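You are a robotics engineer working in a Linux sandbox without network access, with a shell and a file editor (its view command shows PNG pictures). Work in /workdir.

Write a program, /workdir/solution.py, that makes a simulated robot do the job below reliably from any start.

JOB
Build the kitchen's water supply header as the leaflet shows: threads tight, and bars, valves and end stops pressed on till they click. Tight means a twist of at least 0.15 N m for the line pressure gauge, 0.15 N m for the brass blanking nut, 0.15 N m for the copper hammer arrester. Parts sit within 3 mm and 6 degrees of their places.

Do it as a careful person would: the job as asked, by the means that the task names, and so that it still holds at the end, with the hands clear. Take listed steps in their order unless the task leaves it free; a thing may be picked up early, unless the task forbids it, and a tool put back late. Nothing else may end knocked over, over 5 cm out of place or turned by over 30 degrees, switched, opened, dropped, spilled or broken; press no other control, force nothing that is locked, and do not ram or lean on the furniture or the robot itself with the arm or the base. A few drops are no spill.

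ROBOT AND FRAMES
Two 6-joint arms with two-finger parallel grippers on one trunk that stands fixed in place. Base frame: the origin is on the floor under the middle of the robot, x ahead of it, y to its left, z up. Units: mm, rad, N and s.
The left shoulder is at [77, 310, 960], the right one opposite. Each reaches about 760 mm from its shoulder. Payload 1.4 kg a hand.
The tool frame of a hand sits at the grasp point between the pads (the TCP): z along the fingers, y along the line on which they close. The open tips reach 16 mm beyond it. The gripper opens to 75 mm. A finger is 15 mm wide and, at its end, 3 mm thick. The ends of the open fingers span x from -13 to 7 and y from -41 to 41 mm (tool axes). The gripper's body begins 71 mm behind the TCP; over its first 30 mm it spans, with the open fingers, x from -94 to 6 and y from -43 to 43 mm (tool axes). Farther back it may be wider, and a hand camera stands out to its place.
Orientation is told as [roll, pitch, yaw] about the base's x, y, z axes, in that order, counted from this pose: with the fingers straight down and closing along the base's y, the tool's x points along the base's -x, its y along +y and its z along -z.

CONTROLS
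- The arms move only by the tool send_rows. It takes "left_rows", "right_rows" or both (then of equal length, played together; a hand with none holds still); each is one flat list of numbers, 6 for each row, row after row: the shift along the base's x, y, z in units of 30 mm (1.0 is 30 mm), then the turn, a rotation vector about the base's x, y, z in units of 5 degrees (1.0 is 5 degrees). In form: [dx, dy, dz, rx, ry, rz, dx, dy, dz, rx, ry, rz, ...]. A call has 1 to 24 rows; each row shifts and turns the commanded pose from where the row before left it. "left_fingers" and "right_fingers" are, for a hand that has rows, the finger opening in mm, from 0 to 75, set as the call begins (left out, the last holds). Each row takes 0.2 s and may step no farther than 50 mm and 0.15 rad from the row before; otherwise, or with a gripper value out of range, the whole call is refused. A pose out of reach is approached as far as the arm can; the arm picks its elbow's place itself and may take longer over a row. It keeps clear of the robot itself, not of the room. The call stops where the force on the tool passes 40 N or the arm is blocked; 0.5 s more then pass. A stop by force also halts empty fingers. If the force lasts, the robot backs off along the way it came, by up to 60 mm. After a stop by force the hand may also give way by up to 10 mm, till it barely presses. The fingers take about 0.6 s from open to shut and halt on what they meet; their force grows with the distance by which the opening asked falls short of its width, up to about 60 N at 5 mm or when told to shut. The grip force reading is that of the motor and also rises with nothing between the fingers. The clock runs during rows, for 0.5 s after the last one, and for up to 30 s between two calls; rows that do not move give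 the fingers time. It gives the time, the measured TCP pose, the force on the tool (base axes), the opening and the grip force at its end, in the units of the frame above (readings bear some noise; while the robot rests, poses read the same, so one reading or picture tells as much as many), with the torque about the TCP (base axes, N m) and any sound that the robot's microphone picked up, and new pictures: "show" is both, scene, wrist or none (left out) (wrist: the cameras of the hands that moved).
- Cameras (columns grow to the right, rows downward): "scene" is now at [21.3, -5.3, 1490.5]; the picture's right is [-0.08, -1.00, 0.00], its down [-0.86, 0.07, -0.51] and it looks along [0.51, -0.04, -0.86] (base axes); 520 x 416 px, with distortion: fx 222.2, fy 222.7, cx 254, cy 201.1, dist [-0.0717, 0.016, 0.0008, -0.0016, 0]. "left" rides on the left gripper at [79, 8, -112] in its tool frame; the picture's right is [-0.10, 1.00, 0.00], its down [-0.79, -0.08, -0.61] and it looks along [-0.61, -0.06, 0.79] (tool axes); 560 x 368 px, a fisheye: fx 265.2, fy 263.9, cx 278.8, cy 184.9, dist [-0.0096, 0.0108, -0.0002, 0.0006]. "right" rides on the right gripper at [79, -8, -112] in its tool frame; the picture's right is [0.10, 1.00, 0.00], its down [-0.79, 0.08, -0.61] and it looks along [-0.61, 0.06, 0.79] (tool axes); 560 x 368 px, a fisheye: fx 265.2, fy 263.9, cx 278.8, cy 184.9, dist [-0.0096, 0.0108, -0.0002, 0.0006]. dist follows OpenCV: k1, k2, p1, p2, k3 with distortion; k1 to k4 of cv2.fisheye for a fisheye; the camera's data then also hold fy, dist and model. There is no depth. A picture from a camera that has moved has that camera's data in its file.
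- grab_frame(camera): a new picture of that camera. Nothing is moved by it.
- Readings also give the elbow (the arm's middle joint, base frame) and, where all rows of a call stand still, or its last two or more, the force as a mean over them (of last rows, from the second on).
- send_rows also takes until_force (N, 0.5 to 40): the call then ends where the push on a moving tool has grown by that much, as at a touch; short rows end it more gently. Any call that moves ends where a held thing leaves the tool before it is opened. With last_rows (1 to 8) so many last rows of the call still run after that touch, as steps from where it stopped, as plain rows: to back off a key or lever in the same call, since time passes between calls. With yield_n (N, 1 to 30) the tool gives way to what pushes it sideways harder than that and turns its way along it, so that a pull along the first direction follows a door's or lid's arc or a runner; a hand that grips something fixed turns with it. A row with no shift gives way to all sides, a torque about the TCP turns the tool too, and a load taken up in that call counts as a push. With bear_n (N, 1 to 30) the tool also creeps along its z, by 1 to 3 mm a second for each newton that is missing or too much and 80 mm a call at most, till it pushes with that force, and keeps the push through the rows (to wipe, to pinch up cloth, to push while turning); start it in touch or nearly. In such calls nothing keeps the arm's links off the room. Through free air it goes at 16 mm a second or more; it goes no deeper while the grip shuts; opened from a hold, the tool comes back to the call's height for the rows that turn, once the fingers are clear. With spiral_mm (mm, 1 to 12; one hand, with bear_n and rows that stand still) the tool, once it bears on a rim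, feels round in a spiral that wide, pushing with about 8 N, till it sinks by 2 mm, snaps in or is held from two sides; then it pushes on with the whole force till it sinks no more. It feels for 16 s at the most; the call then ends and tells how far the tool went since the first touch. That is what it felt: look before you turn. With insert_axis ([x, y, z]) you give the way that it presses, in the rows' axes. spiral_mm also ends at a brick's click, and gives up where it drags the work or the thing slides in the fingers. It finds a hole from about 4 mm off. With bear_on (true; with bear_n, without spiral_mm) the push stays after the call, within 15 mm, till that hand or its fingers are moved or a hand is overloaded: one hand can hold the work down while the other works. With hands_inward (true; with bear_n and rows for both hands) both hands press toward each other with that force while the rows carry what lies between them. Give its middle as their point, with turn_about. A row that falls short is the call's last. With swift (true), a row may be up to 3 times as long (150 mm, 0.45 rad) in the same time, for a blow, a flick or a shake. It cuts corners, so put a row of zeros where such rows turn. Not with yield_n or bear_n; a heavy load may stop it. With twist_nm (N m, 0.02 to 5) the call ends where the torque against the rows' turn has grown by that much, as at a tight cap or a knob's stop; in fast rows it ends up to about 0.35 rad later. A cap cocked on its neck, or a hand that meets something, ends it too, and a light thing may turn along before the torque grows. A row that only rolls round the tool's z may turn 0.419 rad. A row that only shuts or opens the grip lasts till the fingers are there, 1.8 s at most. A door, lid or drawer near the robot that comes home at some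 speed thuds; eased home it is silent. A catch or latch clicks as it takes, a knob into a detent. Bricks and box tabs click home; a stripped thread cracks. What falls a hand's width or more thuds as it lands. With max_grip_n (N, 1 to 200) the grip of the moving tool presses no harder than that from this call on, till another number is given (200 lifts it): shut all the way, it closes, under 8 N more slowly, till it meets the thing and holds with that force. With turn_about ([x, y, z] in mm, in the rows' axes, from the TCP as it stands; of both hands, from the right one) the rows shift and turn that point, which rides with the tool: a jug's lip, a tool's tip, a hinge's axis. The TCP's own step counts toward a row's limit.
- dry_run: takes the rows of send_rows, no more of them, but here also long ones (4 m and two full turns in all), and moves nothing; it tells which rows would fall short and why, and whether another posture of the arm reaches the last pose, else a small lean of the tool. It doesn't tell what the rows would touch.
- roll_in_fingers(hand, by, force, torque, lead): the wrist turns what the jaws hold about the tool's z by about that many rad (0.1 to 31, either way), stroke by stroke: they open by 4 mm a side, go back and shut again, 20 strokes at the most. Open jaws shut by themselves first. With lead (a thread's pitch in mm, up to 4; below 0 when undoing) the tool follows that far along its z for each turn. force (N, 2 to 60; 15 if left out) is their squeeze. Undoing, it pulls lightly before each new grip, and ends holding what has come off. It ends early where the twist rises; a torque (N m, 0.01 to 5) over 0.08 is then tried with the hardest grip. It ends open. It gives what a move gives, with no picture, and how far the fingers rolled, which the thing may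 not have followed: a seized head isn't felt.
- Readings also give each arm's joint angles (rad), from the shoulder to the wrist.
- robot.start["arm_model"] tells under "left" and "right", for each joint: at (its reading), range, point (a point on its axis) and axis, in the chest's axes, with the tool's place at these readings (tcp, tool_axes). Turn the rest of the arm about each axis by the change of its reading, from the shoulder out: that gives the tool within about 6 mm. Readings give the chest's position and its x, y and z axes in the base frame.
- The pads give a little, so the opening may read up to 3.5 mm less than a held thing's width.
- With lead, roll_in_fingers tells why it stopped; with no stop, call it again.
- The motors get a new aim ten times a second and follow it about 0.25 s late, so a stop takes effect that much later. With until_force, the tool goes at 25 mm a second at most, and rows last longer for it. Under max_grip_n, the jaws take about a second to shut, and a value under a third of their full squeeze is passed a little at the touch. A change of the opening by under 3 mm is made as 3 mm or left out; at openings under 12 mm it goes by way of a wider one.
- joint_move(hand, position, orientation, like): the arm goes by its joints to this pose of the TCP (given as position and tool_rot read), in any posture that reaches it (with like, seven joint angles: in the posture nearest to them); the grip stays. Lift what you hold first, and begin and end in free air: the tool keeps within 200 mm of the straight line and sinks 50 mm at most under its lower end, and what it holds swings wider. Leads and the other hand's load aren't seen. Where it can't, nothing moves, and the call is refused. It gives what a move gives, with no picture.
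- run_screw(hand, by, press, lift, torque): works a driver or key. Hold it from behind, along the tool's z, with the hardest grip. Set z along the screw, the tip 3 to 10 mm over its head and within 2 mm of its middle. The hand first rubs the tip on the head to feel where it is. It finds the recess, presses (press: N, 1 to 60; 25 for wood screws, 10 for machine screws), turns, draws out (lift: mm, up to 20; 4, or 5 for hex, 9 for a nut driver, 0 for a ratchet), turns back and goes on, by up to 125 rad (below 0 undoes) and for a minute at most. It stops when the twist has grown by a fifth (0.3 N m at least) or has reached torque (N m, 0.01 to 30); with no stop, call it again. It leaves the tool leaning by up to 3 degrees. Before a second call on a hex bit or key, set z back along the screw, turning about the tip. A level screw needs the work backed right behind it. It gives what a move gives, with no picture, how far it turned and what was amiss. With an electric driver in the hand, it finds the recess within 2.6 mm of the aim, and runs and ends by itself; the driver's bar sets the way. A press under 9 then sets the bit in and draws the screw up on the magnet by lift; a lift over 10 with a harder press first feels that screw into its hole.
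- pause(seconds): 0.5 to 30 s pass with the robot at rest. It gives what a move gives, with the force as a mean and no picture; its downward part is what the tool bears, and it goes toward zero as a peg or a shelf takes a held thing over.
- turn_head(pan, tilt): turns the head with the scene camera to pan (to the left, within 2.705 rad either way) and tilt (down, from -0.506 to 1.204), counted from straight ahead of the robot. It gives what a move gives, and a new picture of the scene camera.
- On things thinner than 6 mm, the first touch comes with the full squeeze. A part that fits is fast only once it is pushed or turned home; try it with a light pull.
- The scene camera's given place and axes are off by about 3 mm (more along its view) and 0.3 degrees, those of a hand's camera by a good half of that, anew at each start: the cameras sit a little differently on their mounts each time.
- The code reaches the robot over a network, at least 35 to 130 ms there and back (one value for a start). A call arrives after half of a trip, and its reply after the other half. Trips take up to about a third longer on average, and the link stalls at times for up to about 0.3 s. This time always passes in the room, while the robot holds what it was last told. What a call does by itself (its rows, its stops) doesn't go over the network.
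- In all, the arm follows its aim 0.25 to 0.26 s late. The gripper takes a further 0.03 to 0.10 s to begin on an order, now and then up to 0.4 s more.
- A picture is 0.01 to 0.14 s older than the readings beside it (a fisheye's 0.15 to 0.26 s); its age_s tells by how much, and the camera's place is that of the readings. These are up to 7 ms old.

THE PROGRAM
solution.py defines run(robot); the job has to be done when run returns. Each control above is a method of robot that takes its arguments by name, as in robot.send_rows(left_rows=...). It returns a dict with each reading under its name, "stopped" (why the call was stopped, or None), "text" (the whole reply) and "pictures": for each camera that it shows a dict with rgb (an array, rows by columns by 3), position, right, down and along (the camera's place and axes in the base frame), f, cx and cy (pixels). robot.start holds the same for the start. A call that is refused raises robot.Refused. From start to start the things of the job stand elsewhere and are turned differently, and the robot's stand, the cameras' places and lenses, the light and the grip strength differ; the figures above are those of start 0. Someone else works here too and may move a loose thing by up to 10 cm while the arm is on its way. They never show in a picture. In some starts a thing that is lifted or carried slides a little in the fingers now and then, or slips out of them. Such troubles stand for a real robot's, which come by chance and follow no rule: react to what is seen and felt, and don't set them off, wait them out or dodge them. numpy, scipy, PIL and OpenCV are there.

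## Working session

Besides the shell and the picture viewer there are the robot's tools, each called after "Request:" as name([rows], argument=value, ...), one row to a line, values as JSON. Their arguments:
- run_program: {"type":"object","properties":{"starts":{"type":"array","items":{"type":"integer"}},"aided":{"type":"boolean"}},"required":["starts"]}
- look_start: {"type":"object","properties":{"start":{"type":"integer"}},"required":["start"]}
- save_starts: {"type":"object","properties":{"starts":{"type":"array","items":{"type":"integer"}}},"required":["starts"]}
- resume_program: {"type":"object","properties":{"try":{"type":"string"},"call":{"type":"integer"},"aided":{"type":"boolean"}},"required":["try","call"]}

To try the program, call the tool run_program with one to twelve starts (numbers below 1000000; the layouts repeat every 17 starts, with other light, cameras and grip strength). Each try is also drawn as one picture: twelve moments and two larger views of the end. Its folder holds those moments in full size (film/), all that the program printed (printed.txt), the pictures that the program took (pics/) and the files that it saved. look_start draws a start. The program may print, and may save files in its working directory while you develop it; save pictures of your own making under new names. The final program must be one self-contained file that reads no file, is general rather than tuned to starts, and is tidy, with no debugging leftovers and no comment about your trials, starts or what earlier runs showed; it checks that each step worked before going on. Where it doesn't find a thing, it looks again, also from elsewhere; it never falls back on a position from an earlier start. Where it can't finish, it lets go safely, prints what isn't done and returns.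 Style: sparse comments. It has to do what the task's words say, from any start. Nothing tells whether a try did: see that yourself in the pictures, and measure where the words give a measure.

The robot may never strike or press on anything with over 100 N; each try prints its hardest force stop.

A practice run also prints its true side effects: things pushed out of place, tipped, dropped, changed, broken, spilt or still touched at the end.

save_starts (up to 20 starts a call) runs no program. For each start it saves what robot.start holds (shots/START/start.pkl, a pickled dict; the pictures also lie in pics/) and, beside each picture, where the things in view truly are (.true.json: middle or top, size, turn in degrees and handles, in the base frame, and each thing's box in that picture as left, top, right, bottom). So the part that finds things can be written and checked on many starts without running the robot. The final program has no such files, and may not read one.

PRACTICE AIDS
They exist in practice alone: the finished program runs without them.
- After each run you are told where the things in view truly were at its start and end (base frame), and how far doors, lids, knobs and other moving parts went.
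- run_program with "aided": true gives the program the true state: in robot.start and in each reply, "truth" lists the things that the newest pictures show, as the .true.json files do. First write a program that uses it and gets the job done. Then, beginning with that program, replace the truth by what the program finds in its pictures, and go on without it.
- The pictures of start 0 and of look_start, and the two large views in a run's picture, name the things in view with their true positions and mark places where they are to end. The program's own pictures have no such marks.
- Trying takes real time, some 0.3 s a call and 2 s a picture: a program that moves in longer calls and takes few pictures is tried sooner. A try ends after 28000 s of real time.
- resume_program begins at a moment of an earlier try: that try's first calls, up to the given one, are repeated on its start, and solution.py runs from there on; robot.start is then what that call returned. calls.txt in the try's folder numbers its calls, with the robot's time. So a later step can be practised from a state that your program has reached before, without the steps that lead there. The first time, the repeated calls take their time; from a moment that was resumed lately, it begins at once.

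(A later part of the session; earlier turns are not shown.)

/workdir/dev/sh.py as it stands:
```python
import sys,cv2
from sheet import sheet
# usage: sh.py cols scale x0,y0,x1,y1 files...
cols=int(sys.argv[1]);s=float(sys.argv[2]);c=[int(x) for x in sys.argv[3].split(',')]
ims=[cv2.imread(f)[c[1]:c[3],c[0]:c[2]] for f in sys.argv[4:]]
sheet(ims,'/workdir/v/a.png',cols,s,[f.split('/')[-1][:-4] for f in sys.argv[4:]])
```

Request:
run_program(starts=[173,176,177,178,180,181,183,185], aided=true)

```text
start 173: the program ran to its end; ended at 1408 s after 880 calls; force stops 0; side effects: none; picture: runs/039_start173/film.png
truly, at the start (base frame, mm): red test pipe middle [373.0, -213.0, 787.0], turned -92.0 degrees; red test pipe middle [541.0, -220.0, 787.0], turned -92.0 degrees; blue test pipe middle [429.0, -215.0, 787.0], turned -92.0 degrees; blue test pipe middle [597.0, -222.0, 787.0], turned -92.0 degrees; blue test pipe middle [485.0, -217.0, 787.0], turned -92.0 degrees; red header bar middle [470.0, 356.0, 773.0], turned 4.0 degrees; red push-fit valve middle [370.0, -285.0, 779.0], turned -2.0 degrees; brass end stop middle [370.0, 206.0, 763.0], turned -86.0 degrees; red push-fit valve middle [538.0, -292.0, 779.0], turned -2.0 degrees; brass end stop middle [537.0, 219.0, 763.0], turned -86.0 degrees; blue header bar middle [479.0, -355.0, 773.0], turned -2.0 degrees; blue push-fit valve middle [426.0, -287.0, 779.0], turned -2.0 degrees; brass end stop middle [426.0, 211.0, 763.0], turned -86.0 degrees; blue push-fit valve middle [594.0, -294.0, 779.0], turned -2.0 degrees; brass end stop middle [593.0, 223.0, 763.0], turned -86.0 degrees; blue push-fit valve middle [482.0, -289.0, 779.0], turned -2.0 degrees
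truly, at the end (base frame, mm): red test pipe middle [588.0, 30.0, 868.0], turned -68.0 degrees; red test pipe middle [588.0, 90.0, 868.0], turned -139.0 degrees; blue test pipe middle [488.0, 30.0, 868.0], turned -8.0 degrees; blue test pipe middle [488.0, 89.0, 868.0], turned -81.0 degrees; blue test pipe middle [488.0, -31.0, 868.0], turned -82.0 degrees; red header bar middle [588.0, 11.0, 789.0], turned -90.0 degrees; red push-fit valve middle [582.0, 30.0, 823.0], turned -91.0 degrees; brass end stop middle [488.0, -31.0, 900.0], turned -28.0 degrees; red push-fit valve middle [582.0, 90.0, 823.0], turned -92.0 degrees; brass end stop middle [588.0, 30.0, 900.0], turned -38.0 degrees; blue header bar middle [488.0, 11.0, 789.0], turned -90.0 degrees; blue push-fit valve middle [482.0, 30.0, 823.0], turned -90.0 degrees; brass end stop middle [488.0, 30.0, 900.0], turned -38.0 degrees; blue push-fit valve middle [482.0, 90.0, 823.0], turned -89.0 degrees; brass end stop middle [488.0, 89.0, 900.0], turned -110.0 degrees; blue push-fit valve middle [482.0, -30.0, 823.0], turned -90.0 degrees
#407 the red valve sits badly in the fingers
#426 the red valve sits badly in the fingers
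DONE 20 of 20 t 1408.0 cpu 86 real 1309 MB 318

start 176: the program ran to its end; ended at 1460 s after 871 calls; force stops 0; side effects: none; picture: runs/039_start176/film.png
truly, at the start (base frame, mm): red test pipe middle [412.0, -253.0, 787.0], turned -94.0 degrees; red test pipe middle [579.0, -264.0, 787.0], turned -94.0 degrees; blue test pipe middle [468.0, -256.0, 787.0], turned -94.0 degrees; blue test pipe middle [635.0, -268.0, 787.0], turned -94.0 degrees; blue test pipe middle [524.0, -260.0, 787.0], turned -94.0 degrees; red header bar middle [524.0, 406.0, 773.0], turned -6.0 degrees; red push-fit valve middle [357.0, -318.0, 754.0], turned 144.0 degrees; brass end stop middle [399.0, 276.0, 763.0], turned -96.0 degrees; red push-fit valve middle [575.0, -336.0, 779.0], turned -4.0 degrees; brass end stop middle [566.0, 259.0, 763.0], turned -96.0 degrees; blue header bar middle [531.0, -436.0, 771.0], turned 19.0 degrees; blue push-fit valve middle [463.0, -328.0, 779.0], turned -4.0 degrees; brass end stop middle [455.0, 270.0, 763.0], turned -96.0 degrees; blue push-fit valve middle [630.0, -339.0, 779.0], turned -4.0 degrees; brass end stop middle [622.0, 253.0, 763.0], turned -96.0 degrees; blue push-fit valve middle [519.0, -332.0, 779.0], turned -4.0 degrees
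truly, at the end (base frame, mm): red test pipe middle [638.0, 30.0, 868.0], turned -68.0 degrees; red test pipe middle [639.0, 90.0, 868.0], turned -136.0 degrees; blue test pipe middle [538.0, 30.0, 868.0], turned -9.0 degrees; blue test pipe middle [538.0, 90.0, 868.0], turned -68.0 degrees; blue test pipe middle [538.0, -30.0, 868.0], turned -53.0 degrees; red header bar middle [638.0, 11.0, 789.0], turned -90.0 degrees; red push-fit valve middle [632.0, 90.0, 823.0], turned -90.0 degrees; brass end stop middle [538.0, -30.0, 900.0], turned -62.0 degrees; red push-fit valve middle [632.0, 30.0, 823.0], turned -90.0 degrees; brass end stop middle [638.0, 30.0, 900.0], turned -67.0 degrees; blue header bar middle [538.0, 11.0, 789.0], turned -90.0 degrees; blue push-fit valve middle [532.0, 30.0, 823.0], turned -90.0 degrees; brass end stop middle [538.0, 29.0, 900.0], turned -159.0 degrees; blue push-fit valve middle [532.0, 90.0, 823.0], turned -89.0 degrees; brass end stop middle [538.0, 90.0, 900.0], turned -128.0 degrees; blue push-fit valve middle [532.0, -30.0, 823.0], turned -90.0 degrees
DONE 20 of 20 t 1460.4 cpu 97 real 1337 MB 381

start 177: the program ran to its end; ended at 1505 s after 927 calls; force stops 0; side effects: none; picture: runs/039_start177/film.png
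truly, at the start (base frame, mm): red test pipe middle [402.0, -213.0, 787.0], turned -89.0 degrees; red test pipe middle [570.0, -211.0, 787.0], turned -89.0 degrees; blue test pipe middle [458.0, -212.0, 787.0], turned -89.0 degrees; blue test pipe middle [626.0, -210.0, 787.0], turned -89.0 degrees; blue test pipe middle [514.0, -212.0, 787.0], turned -89.0 degrees; red header bar middle [523.0, 405.0, 773.0], turned 2.0 degrees; red push-fit valve middle [403.0, -285.0, 779.0], turned 1.0 degrees; brass end stop middle [417.0, 258.0, 763.0], turned -88.0 degrees; red push-fit valve middle [571.0, -283.0, 779.0], turned 1.0 degrees; brass end stop middle [585.0, 265.0, 763.0], turned -88.0 degrees; blue header bar middle [515.0, -350.0, 773.0], turned 1.0 degrees; blue push-fit valve middle [459.0, -284.0, 779.0], turned 1.0 degrees; brass end stop middle [473.0, 260.0, 763.0], turned -88.0 degrees; blue push-fit valve middle [627.0, -282.0, 779.0], turned 1.0 degrees; brass end stop middle [641.0, 267.0, 763.0], turned -88.0 degrees; blue push-fit valve middle [515.0, -284.0, 779.0], turned 1.0 degrees
truly, at the end (base frame, mm): red test pipe middle [638.0, 80.0, 868.0], turned -49.0 degrees; red test pipe middle [638.0, 140.0, 868.0], turned -58.0 degrees; blue test pipe middle [538.0, 80.0, 868.0], turned -116.0 degrees; blue test pipe middle [538.0, 139.0, 868.0], turned -69.0 degrees; blue test pipe middle [538.0, 20.0, 868.0], turned -39.0 degrees; red header bar middle [638.0, 61.0, 789.0], turned -90.0 degrees; red push-fit valve middle [632.0, 80.0, 823.0], turned -90.0 degrees; brass end stop middle [538.0, 80.0, 900.0], turned -176.0 degrees; red push-fit valve middle [632.0, 140.0, 823.0], turned -89.0 degrees; brass end stop middle [538.0, 20.0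, 900.0], turned -130.0 degrees; blue header bar middle [538.0, 61.0, 789.0], turned -90.0 degrees; blue push-fit valve middle [532.0, 80.0, 823.0], turned -90.0 degrees; brass end stop middle [638.0, 140.0, 900.0], turned -58.0 degrees; blue push-fit valve middle [532.0, 140.0, 823.0], turned -89.0 degrees; brass end stop middle [538.0, 139.0, 900.0], turned -99.0 degrees; blue push-fit valve middle [532.0, 20.0, 823.0], turned -90.0 degrees
DONE 20 of 20 t 1505.1 cpu 90 real 1352 MB 333

start 178: the program ran to its end; ended at 1531 s after 933 calls; force stops 0; side effects: none; picture: runs/039_start178/film.png
truly, at the start (base frame, mm): red test pipe middle [407.0, -194.0, 787.0], turned -86.0 degrees; red test pipe middle [575.0, -181.0, 787.0], turned -86.0 degrees; blue test pipe middle [463.0, -190.0, 787.0], turned -86.0 degrees; blue test pipe middle [631.0, -177.0, 787.0], turned -86.0 degrees; blue test pipe middle [519.0, -186.0, 787.0], turned -86.0 degrees; red header bar middle [529.0, 425.0, 773.0], turned 0.0 degrees; red push-fit valve middle [413.0, -266.0, 779.0], turned 4.0 degrees; brass end stop middle [418.0, 283.0, 763.0], turned -90.0 degrees; red push-fit valve middle [580.0, -253.0, 779.0], turned 4.0 degrees; brass end stop middle [586.0, 283.0, 763.0], turned -90.0 degrees; blue header bar middle [528.0, -323.0, 773.0], turned 4.0 degrees; blue push-fit valve middle [468.0, -262.0, 779.0], turned 4.0 degrees; brass end stop middle [474.0, 283.0, 763.0], turned -90.0 degrees; blue push-fit valve middle [636.0, -249.0, 779.0], turned 4.0 degrees; brass end stop middle [642.0, 283.0, 763.0], turned -90.0 degrees; blue push-fit valve middle [524.0, -257.0, 779.0], turned 4.0 degrees
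truly, at the end (base frame, mm): red test pipe middle [638.0, 80.0, 868.0], turned -50.0 degrees; red test pipe middle [638.0, 140.0, 868.0], turned -51.0 degrees; blue test pipe middle [538.0, 80.0, 868.0], turned -56.0 degrees; blue test pipe middle [539.0, 140.0, 868.0], turned -80.0 degrees; blue test pipe middle [538.0, 20.0, 868.0], turned -35.0 degrees; red header bar middle [638.0, 61.0, 789.0], turned -90.0 degrees; red push-fit valve middle [632.0, 80.0, 823.0], turned -89.0 degrees; brass end stop middle [538.0, 20.0, 900.0], turned 158.0 degrees; red push-fit valve middle [632.0, 140.0, 823.0], turned -90.0 degrees; brass end stop middle [638.0, 80.0, 900.0], turned -140.0 degrees; blue header bar middle [538.0, 61.0, 789.0], turned -90.0 degrees; blue push-fit valve middle [532.0, 20.0, 823.0], turned -90.0 degrees; brass end stop middle [538.0, 80.0, 900.0], turned -170.0 degrees; blue push-fit valve middle [532.0, 140.0, 823.0], turned -90.0 degrees; brass end stop middle [539.0, 140.0, 900.0], turned -92.0 degrees; blue push-fit valve middle [532.0, 80.0, 823.0], turned -91.0 degrees
#111 the nut isn't where it was
DONE 20 of 20 t 1531.1 cpu 93 real 1383 MB 316

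start 180: the program ran to its end; ended at 1228 s after 678 calls; force stops 0; side effects: none; picture: runs/039_start180/film.png
truly, at the start (base frame, mm): red test pipe middle [370.0, -233.0, 787.0], turned -90.0 degrees; red test pipe middle [538.0, -233.0, 787.0], turned -90.0 degrees; blue test pipe middle [426.0, -233.0, 787.0], turned -90.0 degrees; blue test pipe middle [594.0, -233.0, 787.0], turned -90.0 degrees; blue test pipe middle [482.0, -233.0, 787.0], turned -90.0 degrees; red header bar middle [495.0, 431.0, 773.0], turned -7.0 degrees; red push-fit valve middle [370.0, -305.0, 779.0], turned 0.0 degrees; brass end stop middle [366.0, 304.0, 763.0], turned -97.0 degrees; red push-fit valve middle [538.0, -305.0, 779.0], turned 0.0 degrees; brass end stop middle [533.0, 283.0, 763.0], turned -97.0 degrees; blue header bar middle [481.0, -371.0, 773.0], turned 0.0 degrees; blue push-fit valve middle [426.0, -305.0, 779.0], turned 0.0 degrees; brass end stop middle [422.0, 297.0, 763.0], turned -97.0 degrees; blue push-fit valve middle [594.0, -305.0, 779.0], turned 0.0 degrees; brass end stop middle [589.0, 276.0, 763.0], turned -97.0 degrees; blue push-fit valve middle [482.0, -305.0, 779.0], turned 0.0 degrees
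truly, at the end (base frame, mm): red test pipe middle [370.0, -233.0, 787.0], turned -90.0 degrees; red test pipe middle [538.0, -233.0, 787.0], turned -90.0 degrees; blue test pipe middle [426.0, -233.0, 787.0], turned -90.0 degrees; blue test pipe middle [594.0, -233.0, 787.0], turned -90.0 degrees; blue test pipe middle [482.0, -233.0, 787.0], turned -90.0 degrees; red header bar middle [588.0, 61.0, 789.0], turned -90.0 degrees; red push-fit valve middle [583.0, 78.0, 823.0], turned 102.0 degrees; brass end stop middle [366.0, 304.0, 763.0], turned -97.0 degrees; red push-fit valve middle [538.0, -305.0, 779.0], turned 0.0 degrees; brass end stop middle [533.0, 283.0, 763.0], turned -97.0 degrees; blue header bar middle [488.0, 61.0, 789.0], turned -90.0 degrees; blue push-fit valve middle [426.0, -305.0, 779.0], turned 0.0 degrees; brass end stop middle [422.0, 297.0, 763.0], turned -97.0 degrees; blue push-fit valve middle [594.0, -305.0, 779.0], turned 0.0 degrees; brass end stop middle [589.0, 276.0, 763.0], turned -97.0 degrees; blue push-fit valve middle [482.0, -305.0, 779.0], turned 0.0 degrees
#402 stopped in row 9 (left hand): the held thing left the tool; the commanded pose is now the 
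#403 the red valve isn't in the fingers
#477 the red valve hasn't clicked
#482 stopped in row 4 (left hand): the held thing left the tool; the commanded pose is now the 
#483 the red valve isn't in the fingers
#592 the red valve can't be found
#678 the red valve can't be found
GAVE UP the valve at port 2 of the red bar won't go on
DONE 4 of 20 t 1228.4 cpu 127 real 953 MB 393

start 181: the program ran to its end; ended at 1160 s after 689 calls; force stops 0; side effects: none; picture: runs/039_start181/film.png
truly, at the start (base frame, mm): red test pipe middle [399.0, -231.0, 787.0], turned -92.0 degrees; red test pipe middle [567.0, -236.0, 787.0], turned -92.0 degrees; blue test pipe middle [455.0, -232.0, 787.0], turned -92.0 degrees; blue test pipe middle [623.0, -237.0, 787.0], turned -92.0 degrees; blue test pipe middle [511.0, -234.0, 787.0], turned -92.0 degrees; red header bar middle [513.0, 422.0, 773.0], turned 0.0 degrees; red push-fit valve middle [397.0, -303.0, 779.0], turned -2.0 degrees; brass end stop middle [402.0, 280.0, 763.0], turned -90.0 degrees; red push-fit valve middle [565.0, -308.0, 779.0], turned -2.0 degrees; brass end stop middle [570.0, 280.0, 763.0], turned -90.0 degrees; blue header bar middle [506.0, -372.0, 773.0], turned -2.0 degrees; blue push-fit valve middle [453.0, -304.0, 779.0], turned -2.0 degrees; brass end stop middle [458.0, 280.0, 763.0], turned -90.0 degrees; blue push-fit valve middle [621.0, -309.0, 779.0], turned -2.0 degrees; brass end stop middle [626.0, 280.0, 763.0], turned -90.0 degrees; blue push-fit valve middle [509.0, -306.0, 779.0], turned -2.0 degrees
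truly, at the end (base frame, mm): red test pipe middle [399.0, -231.0, 787.0], turned -92.0 degrees; red test pipe middle [567.0, -236.0, 787.0], turned -92.0 degrees; blue test pipe middle [455.0, -232.0, 787.0], turned -92.0 degrees; blue test pipe middle [623.0, -237.0, 787.0], turned -92.0 degrees; blue test pipe middle [511.0, -234.0, 787.0], turned -92.0 degrees; red header bar middle [638.0, 61.0, 789.0], turned -90.0 degrees; red push-fit valve middle [632.0, 80.0, 823.0], turned -90.0 degrees; brass end stop middle [402.0, 280.0, 763.0], turned -90.0 degrees; red push-fit valve middle [633.0, 140.0, 823.0], turned -90.0 degrees; brass end stop middle [570.0, 280.0, 763.0], turned -90.0 degrees; blue header bar middle [538.0, 61.0, 789.0], turned -90.0 degrees; blue push-fit valve middle [532.0, 80.0, 823.0], turned -91.0 degrees; brass end stop middle [458.0, 280.0, 763.0], turned -90.0 degrees; blue push-fit valve middle [532.0, 140.0, 823.0], turned -90.0 degrees; brass end stop middle [626.0, 280.0, 763.0], turned -90.0 degrees; blue push-fit valve middle [532.0, 19.0, 824.0], turned -90.0 degrees
#60 stopped in row 1 (left hand): the held thing left the tool; the commanded pose is now the 
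#61 the red bar isn't in the fingers
#672 stopped in row 19 (right hand): the held thing left the tool; the commanded pose is now th
#673 the arrester isn't in the fingers
#689 there is no way to take the arrester
#689 there is no way to take the arrester
#689 there is no way to take the arrester
#689 there is no way to take the arrester
#689 there is no way to take the arrester
#689 there is no way to take the arrester
DONE 9 of 20 t 1160.3 cpu 90 real 952 MB 400

start 183: the program ran to its end; ended at 1387 s after 854 calls; force stops 0; side effects: none; picture: runs/039_start183/film.png
truly, at the start (base frame, mm): red test pipe middle [369.0, -191.0, 787.0], turned -89.0 degrees; red test pipe middle [537.0, -189.0, 787.0], turned -89.0 degrees; blue test pipe middle [425.0, -190.0, 787.0], turned -89.0 degrees; blue test pipe middle [593.0, -188.0, 787.0], turned -89.0 degrees; blue test pipe middle [481.0, -190.0, 787.0], turned -89.0 degrees; red header bar middle [483.0, 411.0, 773.0], turned 6.0 degrees; red push-fit valve middle [369.0, -263.0, 779.0], turned 1.0 degrees; brass end stop middle [386.0, 259.0, 763.0], turned -84.0 degrees; red push-fit valve middle [537.0, -261.0, 779.0], turned 1.0 degrees; brass end stop middle [554.0, 275.0, 763.0], turned -84.0 degrees; blue header bar middle [481.0, -328.0, 773.0], turned 1.0 degrees; blue push-fit valve middle [425.0, -262.0, 779.0], turned 1.0 degrees; brass end stop middle [442.0, 264.0, 763.0], turned -84.0 degrees; blue push-fit valve middle [593.0, -260.0, 779.0], turned 1.0 degrees; brass end stop middle [609.0, 280.0, 763.0], turned -84.0 degrees; blue push-fit valve middle [481.0, -262.0, 779.0], turned 1.0 degrees
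truly, at the end (base frame, mm): red test pipe middle [588.0, 79.0, 868.0], turned -60.0 degrees; red test pipe middle [589.0, 140.0, 868.0], turned -158.0 degrees; blue test pipe middle [488.0, 79.0, 868.0], turned -15.0 degrees; blue test pipe middle [488.0, 140.0, 868.0], turned -69.0 degrees; blue test pipe middle [488.0, 19.0, 868.0], turned -17.0 degrees; red header bar middle [588.0, 61.0, 789.0], turned -90.0 degrees; red push-fit valve middle [582.0, 80.0, 823.0], turned -90.0 degrees; brass end stop middle [488.0, 19.0, 900.0], turned -48.0 degrees; red push-fit valve middle [582.0, 140.0, 823.0], turned -90.0 degrees; brass end stop middle [588.0, 79.0, 900.0], turned -90.0 degrees; blue header bar middle [488.0, 61.0, 789.0], turned -90.0 degrees; blue push-fit valve middle [482.0, 20.0, 823.0], turned -90.0 degrees; brass end stop middle [488.0, 79.0, 900.0], turned -50.0 degrees; blue push-fit valve middle [482.0, 140.0, 823.0], turned -90.0 degrees; brass end stop middle [488.0, 140.0, 900.0], turned -99.0 degrees; blue push-fit valve middle [482.0, 80.0, 823.0], turned -89.0 degrees
DONE 20 of 20 t 1387.2 cpu 89 real 1242 MB 381

start 185: the program ran to its end; ended at 1624 s after 967 calls; force stops 0; side effects: none; picture: runs/039_start185/film.png
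truly, at the start (base frame, mm): red test pipe middle [428.0, -218.0, 787.0], turned -94.0 degrees; red test pipe middle [596.0, -229.0, 787.0], turned -94.0 degrees; blue test pipe middle [484.0, -222.0, 787.0], turned -94.0 degrees; blue test pipe middle [652.0, -232.0, 787.0], turned -94.0 degrees; blue test pipe middle [540.0, -225.0, 787.0], turned -94.0 degrees; red header bar middle [542.0, 437.0, 773.0], turned -3.0 degrees; red push-fit valve middle [424.0, -290.0, 779.0], turned -4.0 degrees; brass end stop middle [424.0, 300.0, 763.0], turned -93.0 degrees; red push-fit valve middle [591.0, -300.0, 779.0], turned -4.0 degrees; brass end stop middle [592.0, 293.0, 763.0], turned -93.0 degrees; blue header bar middle [531.0, -363.0, 773.0], turned -4.0 degrees; blue push-fit valve middle [479.0, -294.0, 779.0], turned -4.0 degrees; brass end stop middle [480.0, 298.0, 763.0], turned -93.0 degrees; blue push-fit valve middle [647.0, -304.0, 779.0], turned -4.0 degrees; brass end stop middle [648.0, 290.0, 763.0], turned -93.0 degrees; blue push-fit valve middle [535.0, -297.0, 779.0], turned -4.0 degrees
truly, at the end (base frame, mm): red test pipe middle [638.0, 79.0, 868.0], turned -61.0 degrees; red test pipe middle [638.0, 140.0, 868.0], turned -127.0 degrees; blue test pipe middle [539.0, 80.0, 868.0], turned -2.0 degrees; blue test pipe middle [539.0, 140.0, 868.0], turned -91.0 degrees; blue test pipe middle [538.0, 20.0, 868.0], turned -53.0 degrees; red header bar middle [638.0, 61.0, 789.0], turned -90.0 degrees; red push-fit valve middle [632.0, 80.0, 823.0], turned -91.0 degrees; brass end stop middle [538.0, 20.0, 900.0], turned 168.0 degrees; red push-fit valve middle [632.0, 140.0, 823.0], turned -89.0 degrees; brass end stop middle [638.0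, 79.0, 900.0], turned -151.0 degrees; blue header bar middle [538.0, 61.0, 789.0], turned -90.0 degrees; blue push-fit valve middle [532.0, 20.0, 823.0], turned -91.0 degrees; brass end stop middle [539.0, 80.0, 900.0], turned -53.0 degrees; blue push-fit valve middle [532.0, 140.0, 823.0], turned -89.0 degrees; brass end stop middle [539.0, 140.0, 900.0], turned -90.0 degrees; blue push-fit valve middle [532.0, 80.0, 823.0], turned -90.0 degrees
#604 the arrester sits badly in the fingers
DONE 20 of 20 t 1623.7 cpu 92 real 1406 MB 367
```

```bash
cd /workdir; awk '/checkpoint 03/,0' runs/039_start180/log.txt | cut -c1-190 | head -90
```

```text
== checkpoint 03 at call 378 t=634.1 cpu 38
LEG red valve right False 2.5 h [ 0.  0. 40.] from (-90, 0) to (120, 0) [345.2 -74.2 739.3] [0. 0. 1.]
  #381 t=645.2 lever red valve -4.0 2.5 2.5
  #381 look red valve q [75] [ 366.5 -301.8  749.1] [ -0.1  -0.1 -88.5] err [-3.5 -2.8 -0.9] tilt 0
  #388 t=662.0 lever red valve 16.0 1.8 1.4
  #388 look red valve q [66] [344.  -71.6 753. ] [  0.4  -0.6 119.7] inhand [-0.2 -0.  39.9] (1, 0) err [-1.1 -4.8  0. ] tilt 0
  #394 t=668.7 lever red valve 0.0 0.3 0.3
  #394 look red valve q [71] [344.2 -75.2 740. ] [  0.3  -0.1 116. ] err [-0.1 -4.9  0. ] tilt 0
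LEG red valve left True 0.4 h [ 0.  0. 40.] from (-84, 35) to (-20, 34) [585.2  75.5 793.4] [ 0. -0.  1.]
  #397 t=678.6 lever red valve 0.0 15.7 15.7
  #397 look red valve q [76] [344.2 -74.6 739.5] [ -0.1   0.3 118.1] err [-0.6 -4.2 -0.5] tilt 0
  #402 stopped in row 9 (left hand): the held thing left the tool; the commanded pose is now the measured one []
!! #402 t=686.7 Stopped('stopped in row 9 (left hand): the held thing left the tool; the commanded pose is now the measured one')
stopped in row 9 (left hand): the held thing left the tool; the commanded pose is now the measured one
!! #403 t=687.5 Lost("the red valve isn't in the fingers")
the red valve isn't in the fingers
  #410 t=702.2 examine red valve [436.  -23.4 852.4] [ 0. -0.  1.] 1 16 -31 0
  #417 t=720.2 examine red valve [303.1 -87.1 751.2] [ 0.9  0.3 -0. ] 5 68 97 0
LEG red valve right False 11.1 h [-1.2  3.3 55.6] from (19, 0, 4) to (150, 0) [370.2  31.3 752.3] [-0.9  0.5  0. ]
  #421 t=744.3 lever red valve 0.0 12.3 12.3
  #421 look red valve q [69] [303.3 -87.2 751. ] [45.7 87.2 72.4] err [-1.4 -5.2  0.1] tilt 90
  #428 t=757.8 bearings right 49 49 32
  #428 t=757.8 lever red valve -4.0 13.0 13.0
  #428 look red valve q [68] [369.5  30.7 768.9] [  72.8  -84.8 -104.1] inhand [-1.4  2.5 56. ] (-70, 90) err [ 0.4 -1.5  1.5] tilt 90
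  #434 t=765.0 lever red valve 0.0 13.4 13.4
  #434 look red valve q [68] [370.2  32.3 752.1] [  67.7  -86.4 -101.9] err [ 0.2 -0.7  1.1] tilt 90
LEG red valve right False 6.4 h [-0.8  2.3 56.8] from (150, -23, 4) to (50, 68) [385.1 205.7 739.3] [0. 0. 1.]
  #436 t=773.4 lever red valve -4.0 13.5 13.5
  #436 look red valve q [64] [369.6  31.9 751.9] [  66.6  -85.8 -102.6] err [-0.4 -1.1  1.3] tilt 90
  #442 t=786.7 lever red valve 4.0 14.6 14.6
  #442 look red valve q [67] [384.1 204.5 750.5] [ -2.3   2.9 119. ] inhand [-0.6  1.  59. ] (-69, 69) err [-1.1 -5.1 -0.5] tilt 177
  #448 t=793.6 lever red valve 4.0 10.8 10.8
  #448 look red valve q [63] [385.2 205.2 739.7] [  0.2  -0.7 119.1] err [-0.9 -5.  -0.3] tilt 180
LEG red valve left True 0.4 h [ 0.  0. 40.] from (-81, 34) to (-20, 34) [585.2  75.5 793.4] [ 0. -0.  1.]
  #452 t=803.9 lever red valve 0.0 16.6 16.6
  #452 look red valve q [73] [386.1 206.  739.3] [ -0.1   0.2 119.6] err [-0.  -3.7 -0.7] tilt 180
  #457 t=812.8 lever red valve 0.0 11.1 11.1
  #457 look red valve q [73] [584.5  74.6 818.9] [  1.   -0.7 177.9] inhand [ 0.3  0.2 39.4] (162, 35) err [-3.1 -4.6 -1.1] tilt 179
  #461 t=817.6 lower red valve 0 [0. 0. 0.] [-0.4  0.5 16.8 -0.  -0.   0.2]
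  #462 t=817.6 lever red valve 0.0 12.8 12.8
  #462 look red valve q [75] [584.6  75.5 810.5] [  -0.6   -0.3 -180. ] inhand [ 0.2  0.2 39.4] (162, 35) err [-3.1 -4.4 -0.5] tilt 179
  #462 t=817.6 lower red valve 0 [0. 0. 0.] [-0.6  0.  17.1 -0.3 -0.3  0.3]
  #465 t=820.3 lever red valve 0.0 10.9 10.9
  #465 look red valve q [73] [584.8  75.3 823.4] [  0.4   0.5 179.5] inhand [-0.1  0.4 39.3] (162, 35) err [-3.  -4.6 -0.6] tilt 180
  #468 t=824.7 lower red valve 1 [ 0.3 -0.1  0. ] [-1.   0.2  6.2  0.2  0.4 -0.4]
  #469 t=824.7 lever red valve 0.0 12.8 12.8
  #469 look red valve q [75] [584.8  75.3 799.8] [  0.7  -0.2 179.4] inhand [ 0.1  0.3 39.3] (162, 34) err [-2.9 -4.7 -0.2] tilt 179
  #469 t=824.7 lower red valve 1 [ 0.3 -0.1  0. ] [-0.4 -0.2  6.4 -0.  -0.1 -0.4]
  #470 t=826.9 press red valve 4 [ 6.9 -2.9  5.3] [-0.   0.3  0.9 -0.1 -0.3 -0. ]
  #471 t=828.3 press red valve 9 [-0.9 -0.3  8.5] [ 0.7 -0.1  1.5  0.   0.1  0. ]
  #472 t=829.7 press red valve 14 [-0.1  0.9 15.2] [-0.2  0.1  1.7  0.1  0.   0.1]
  #473 t=831.0 press red valve 19 [ 0.3 -0.4 19.2] [-2.6  0.9  0.2  0.2  0.5  0. ]
  #477 t=835.6 lever red valve 0.0 15.4 15.4
  #477 look red valve q [76] [585.5  75.6 793.5] [   0.3    0.1 -180. ] err [-2.5 -4.5 -0.5] tilt 180
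  #477 t=835.6 check red valve [-0.3 -0.1  0.1] [0.1 0.8 0.3]
!! #477 t=835.6 Trouble("the red valve hasn't clicked")
the red valve hasn't clicked
LEG red valve left False 11.5 h [0. 0. 2.] from (-90, 75) to (60, -15) [359.6  70.8 752.3] [-0.5 -0.9  0. ]
  #479 t=846.1 lever red valve 4.0 18.0 18.0
  #479 look red valve q [69] [585.7  74.8 851.2] [   1.  -179.9   -0.5] err [-2.3 -5.  -0.7] tilt 180
  #482 stopped in row 4 (left hand): the held thing left the tool; the commanded pose is now the measured one []
!! #482 t=851.8 Stopped('stopped in row 4 (left hand): the held thing left the tool; the commanded pose is now the measured one')
stopped in row 4 (left hand): the held thing left the tool; the commanded pose is now the measured one
!! #483 t=852.6 Lost("the red valve isn't in the fingers")
the red valve isn't in the fingers
  #489 t=862.3 examine red valve [585.2  75.4 892.7] [ 0.  0. -1.] 1 19 -28 0
  #508 t=896.0 examine red valve [642.4  41.3 783.2] [ 0.6 -0.3 -0.8] 7 33 4 0
  #508 t=896.0 examine red valve [647.7  37.9 776.9] [ 0.7 -0.3 -0.7] 2 35 4 0
  #512 t=903.0 examine red valve [628.8 -18.  776.2] [-0.4  0.9 -0.2] 3 48 10 0
  #512 t=903.0 examine red valve [684.5  41.6 738.3] [-0.6  0.6  0.5] 7 18 -16 0
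  #516 t=910.5 examine red valve [632.7  76.3 756.5] [0. 0. 1.] 1 18 -18 0
  #516 t=910.5 examine red valve [654.7  76.5 740.3] [-0.  0.  1.] 2 23 -11 0
  #522 t=924.4 examine red valve [720.2  71.7 751.7] [-1.   0.  -0.2] 4 27 -2 0
  #522 t=924.4 examine red valve [698.1  27.3 754. ] [ 0.  1. -0.] 4 19 -21 0
  #534 t=943.5 examine red valve [609.2 -18.8 750.9] [ 0.8  0.7 -0. ] 7 51 11 0
  #534 t=943.5 examine red valve [595.9  -4.1 766.4] [ 0.8  0.7 -0. ] 6 38 5 0
!! #592 t=1059.9 Trouble("the red valve can't be found")
the red valve can't be found
  #598 t=1070.6 examine red valve [699.4  26.7 739.5] [-0.6  0.6  0.5] 7 21 -11 0
  #598 t=1070.6 examine red valve [710.1  59.5 763.9] [-0.9  0.1 -0.4] 5 22 -9 0
  #602 t=1078.8 examine red valve [624.7  -9.9 776.9] [-0.4  0.9 -0.3] 3 45 9 0
  #602 t=1078.8 examine red valve [686.6  41.1 733.5] [-0.6  0.6  0.5] 6 20 -14 0
  #606 t=1085.9 examine red valve [679.7  81.7 740.4] [0. 0. 1.] 1 17 -24 0
  #606 t=1085.9 examine red valve [633.7  79.2 757.6] [-0. -0.  1.] 1 14 -29 0
  #620 t=1110.8 examine red valve [608.6 -18.2 747.5] [0.8 0.7 0. ] 7 48 8 0
  #620 t=1110.8 examine red valve [646.    7.7 766.2] [-0.7  0.8  0. ] 7 43 9 0
  #647 t=1172.4 examine red valve [664.9  23.9 739.5] [-0.8  0.5  0.2] 6 41 5 0
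  #647 t=1172.4 examine red valve [679.7  14.4 741.1] [-0.8  0.5  0.1] 4 30 1 0
  #665 t=1202.2 examine red valve [620.9  62.8 758.9] [ 0. -0.  1.] 1 24 -10 0
!! #678 t=1228.4 Trouble("the red valve can't be found")
```

```bash
cd /workdir; awk '/checkpoint 08/,0' runs/039_start181/log.txt | cut -c1-190 | head -24; ls runs/039_start181/pics | tail -8; ls runs/039_start181/film
```

```text
== checkpoint 08 at call 652 t=1086.9 cpu 78
LEG arrester left False 2.6 h [ 0.  0. 45.] from (2, 25) to (0, 25) [433.6  88.9 739.5] [0. 0. 1.]
  #654 look arrester q [68, 77, 77] [594.1 349.  749.5] [-0.1 -0.1 28.4]
  #659 look arrester q [65, 66, 55] [435.3  87.8 751.8] [ 0.7  0.1 26.8] inhand [-0.5 -0.  41. ] (-27, 25)
  #665 look arrester q [74, 73, 76] [433.8  89.7 740.1] [ 0.3  0.5 86.8]
LEG arrester right True 0.4 h [ 0.  0. 45.] from (27, 49) to (50, 50) [632.8 -41.4 793.5] [ 0. -0.  1.]
  #668 look arrester q [74, 74, 71] [433.2  89.3 740.1] [-0.2  0.5 86.8]
  #672 stopped in row 19 (right hand): the held thing left the tool; the commanded pose is now the measured one []
!! #672 t=1128.1 Stopped('stopped in row 19 (right hand): the held thing left the tool; the commanded pose is now the measured one')
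stopped in row 19 (right hand): the held thing left the tool; the commanded pose is now the measured one
!! #673 t=1128.9 Lost("the arrester isn't in the fingers")
the arrester isn't in the fingers
  #679 t=1136.9 examine arrester [621.4 -41.8 830.6] [ 0. -0.  1.] 1 24 -12 0
  #689 t=1160.3 examine arrester [637.3 127.8 756.6] [-0.  0.  1.] 1 54 10 0
  #689 t=1160.3 examine arrester [637.1  69.3 757.2] [-0. -0.  1.] 5 62 19 0
LEG arrester left False inf h [ 0.  0. 45.] from (42, 0) to (-110, 0) [393.9 129.2 740. ] [0. 0. 1.]
!! #689 t=1160.3 Trouble('there is no way to take the arrester')
there is no way to take the arrester
LEG arrester left False inf h [ 0.  0. 45.] from (42, 0) to (-110, 0) [393.9 129.2 740. ] [0. 0. 1.]
!! #689 t=1160.3 Trouble('there is no way to take the arrester')
there is no way to take the arrester
LEG arrester left False inf h [ 0.  0. 45.] from (42, 0) to (-110, 0) [393.9 129.2 740. ] [0. 0. 1.]
!! #689 t=1160.3 Trouble('there is no way to take the arrester')
there is no way to take the arrester
739_left.json
739_left.png
741_left.json
741_left.png
745_right.json
745_right.png
747_right.json
747_right.png
00_0s.png
01_34s.png
02_89s.png
03_133s.png
04_194s.png
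05_271s.png
06_418s.png
07_576s.png
08_715s.png
09_838s.png
10_1040s.png
11_1160s.png
```

```bash
cd /workdir; python3 dev/sh.py 2 1.4 0,0,560,368 runs/039_start181/pics/{739_left,741_left,745_right,747_right}.png
```

```text
(no output)
```

View /workdir/v/a.png

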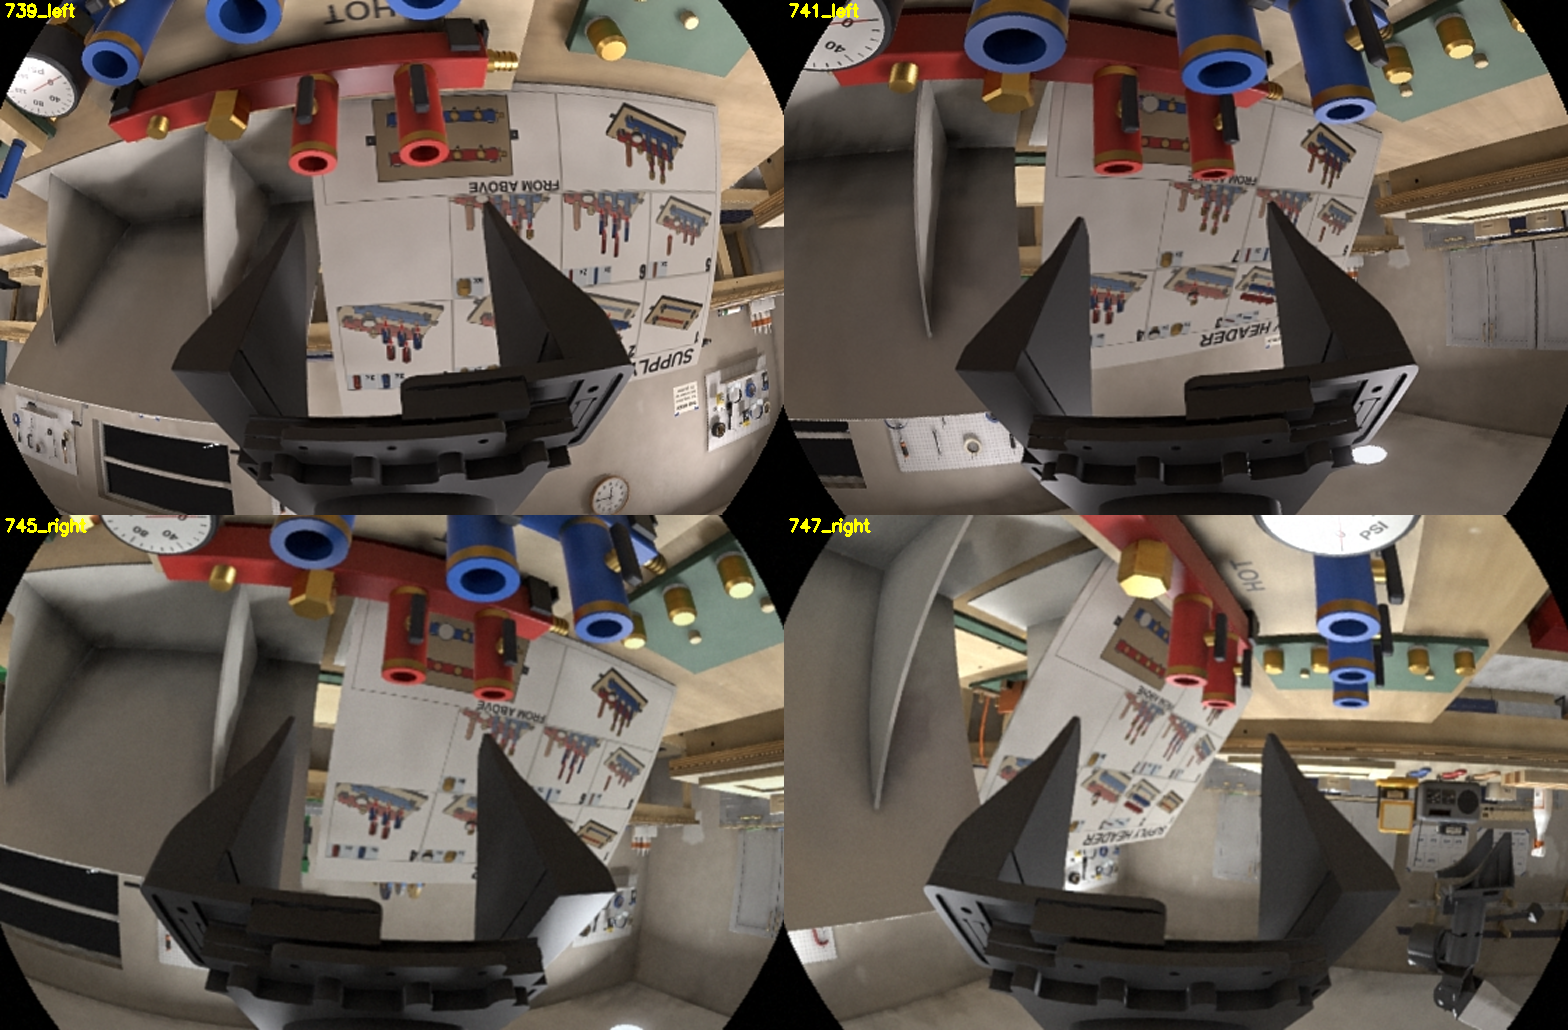

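```bash
cd /workdir; ls runs/039_start181/pics | tail -20 | grep png | tr '\n' ' '; python3 -c "
import cv2,glob
a=cv2.imread('runs/039_start181/film/11_1160s.png');print(a.shape)
h,w=a.shape[:2]
cv2.imwrite('v/a.png',cv2.resize(a[int(h*.15):int(h*.75),int(w*.15):int(w*.85)],None,fx=1400/(w*.7),fy=1400/(w*.7),interpolation=cv2.INTER_CUBIC))"
```

```text
710_left.png 716_left.png 722_left.png 725_right.png 734_right.png 736_right.png 739_left.png 741_left.png 745_right.png 747_right.png (400, 640, 3)
```

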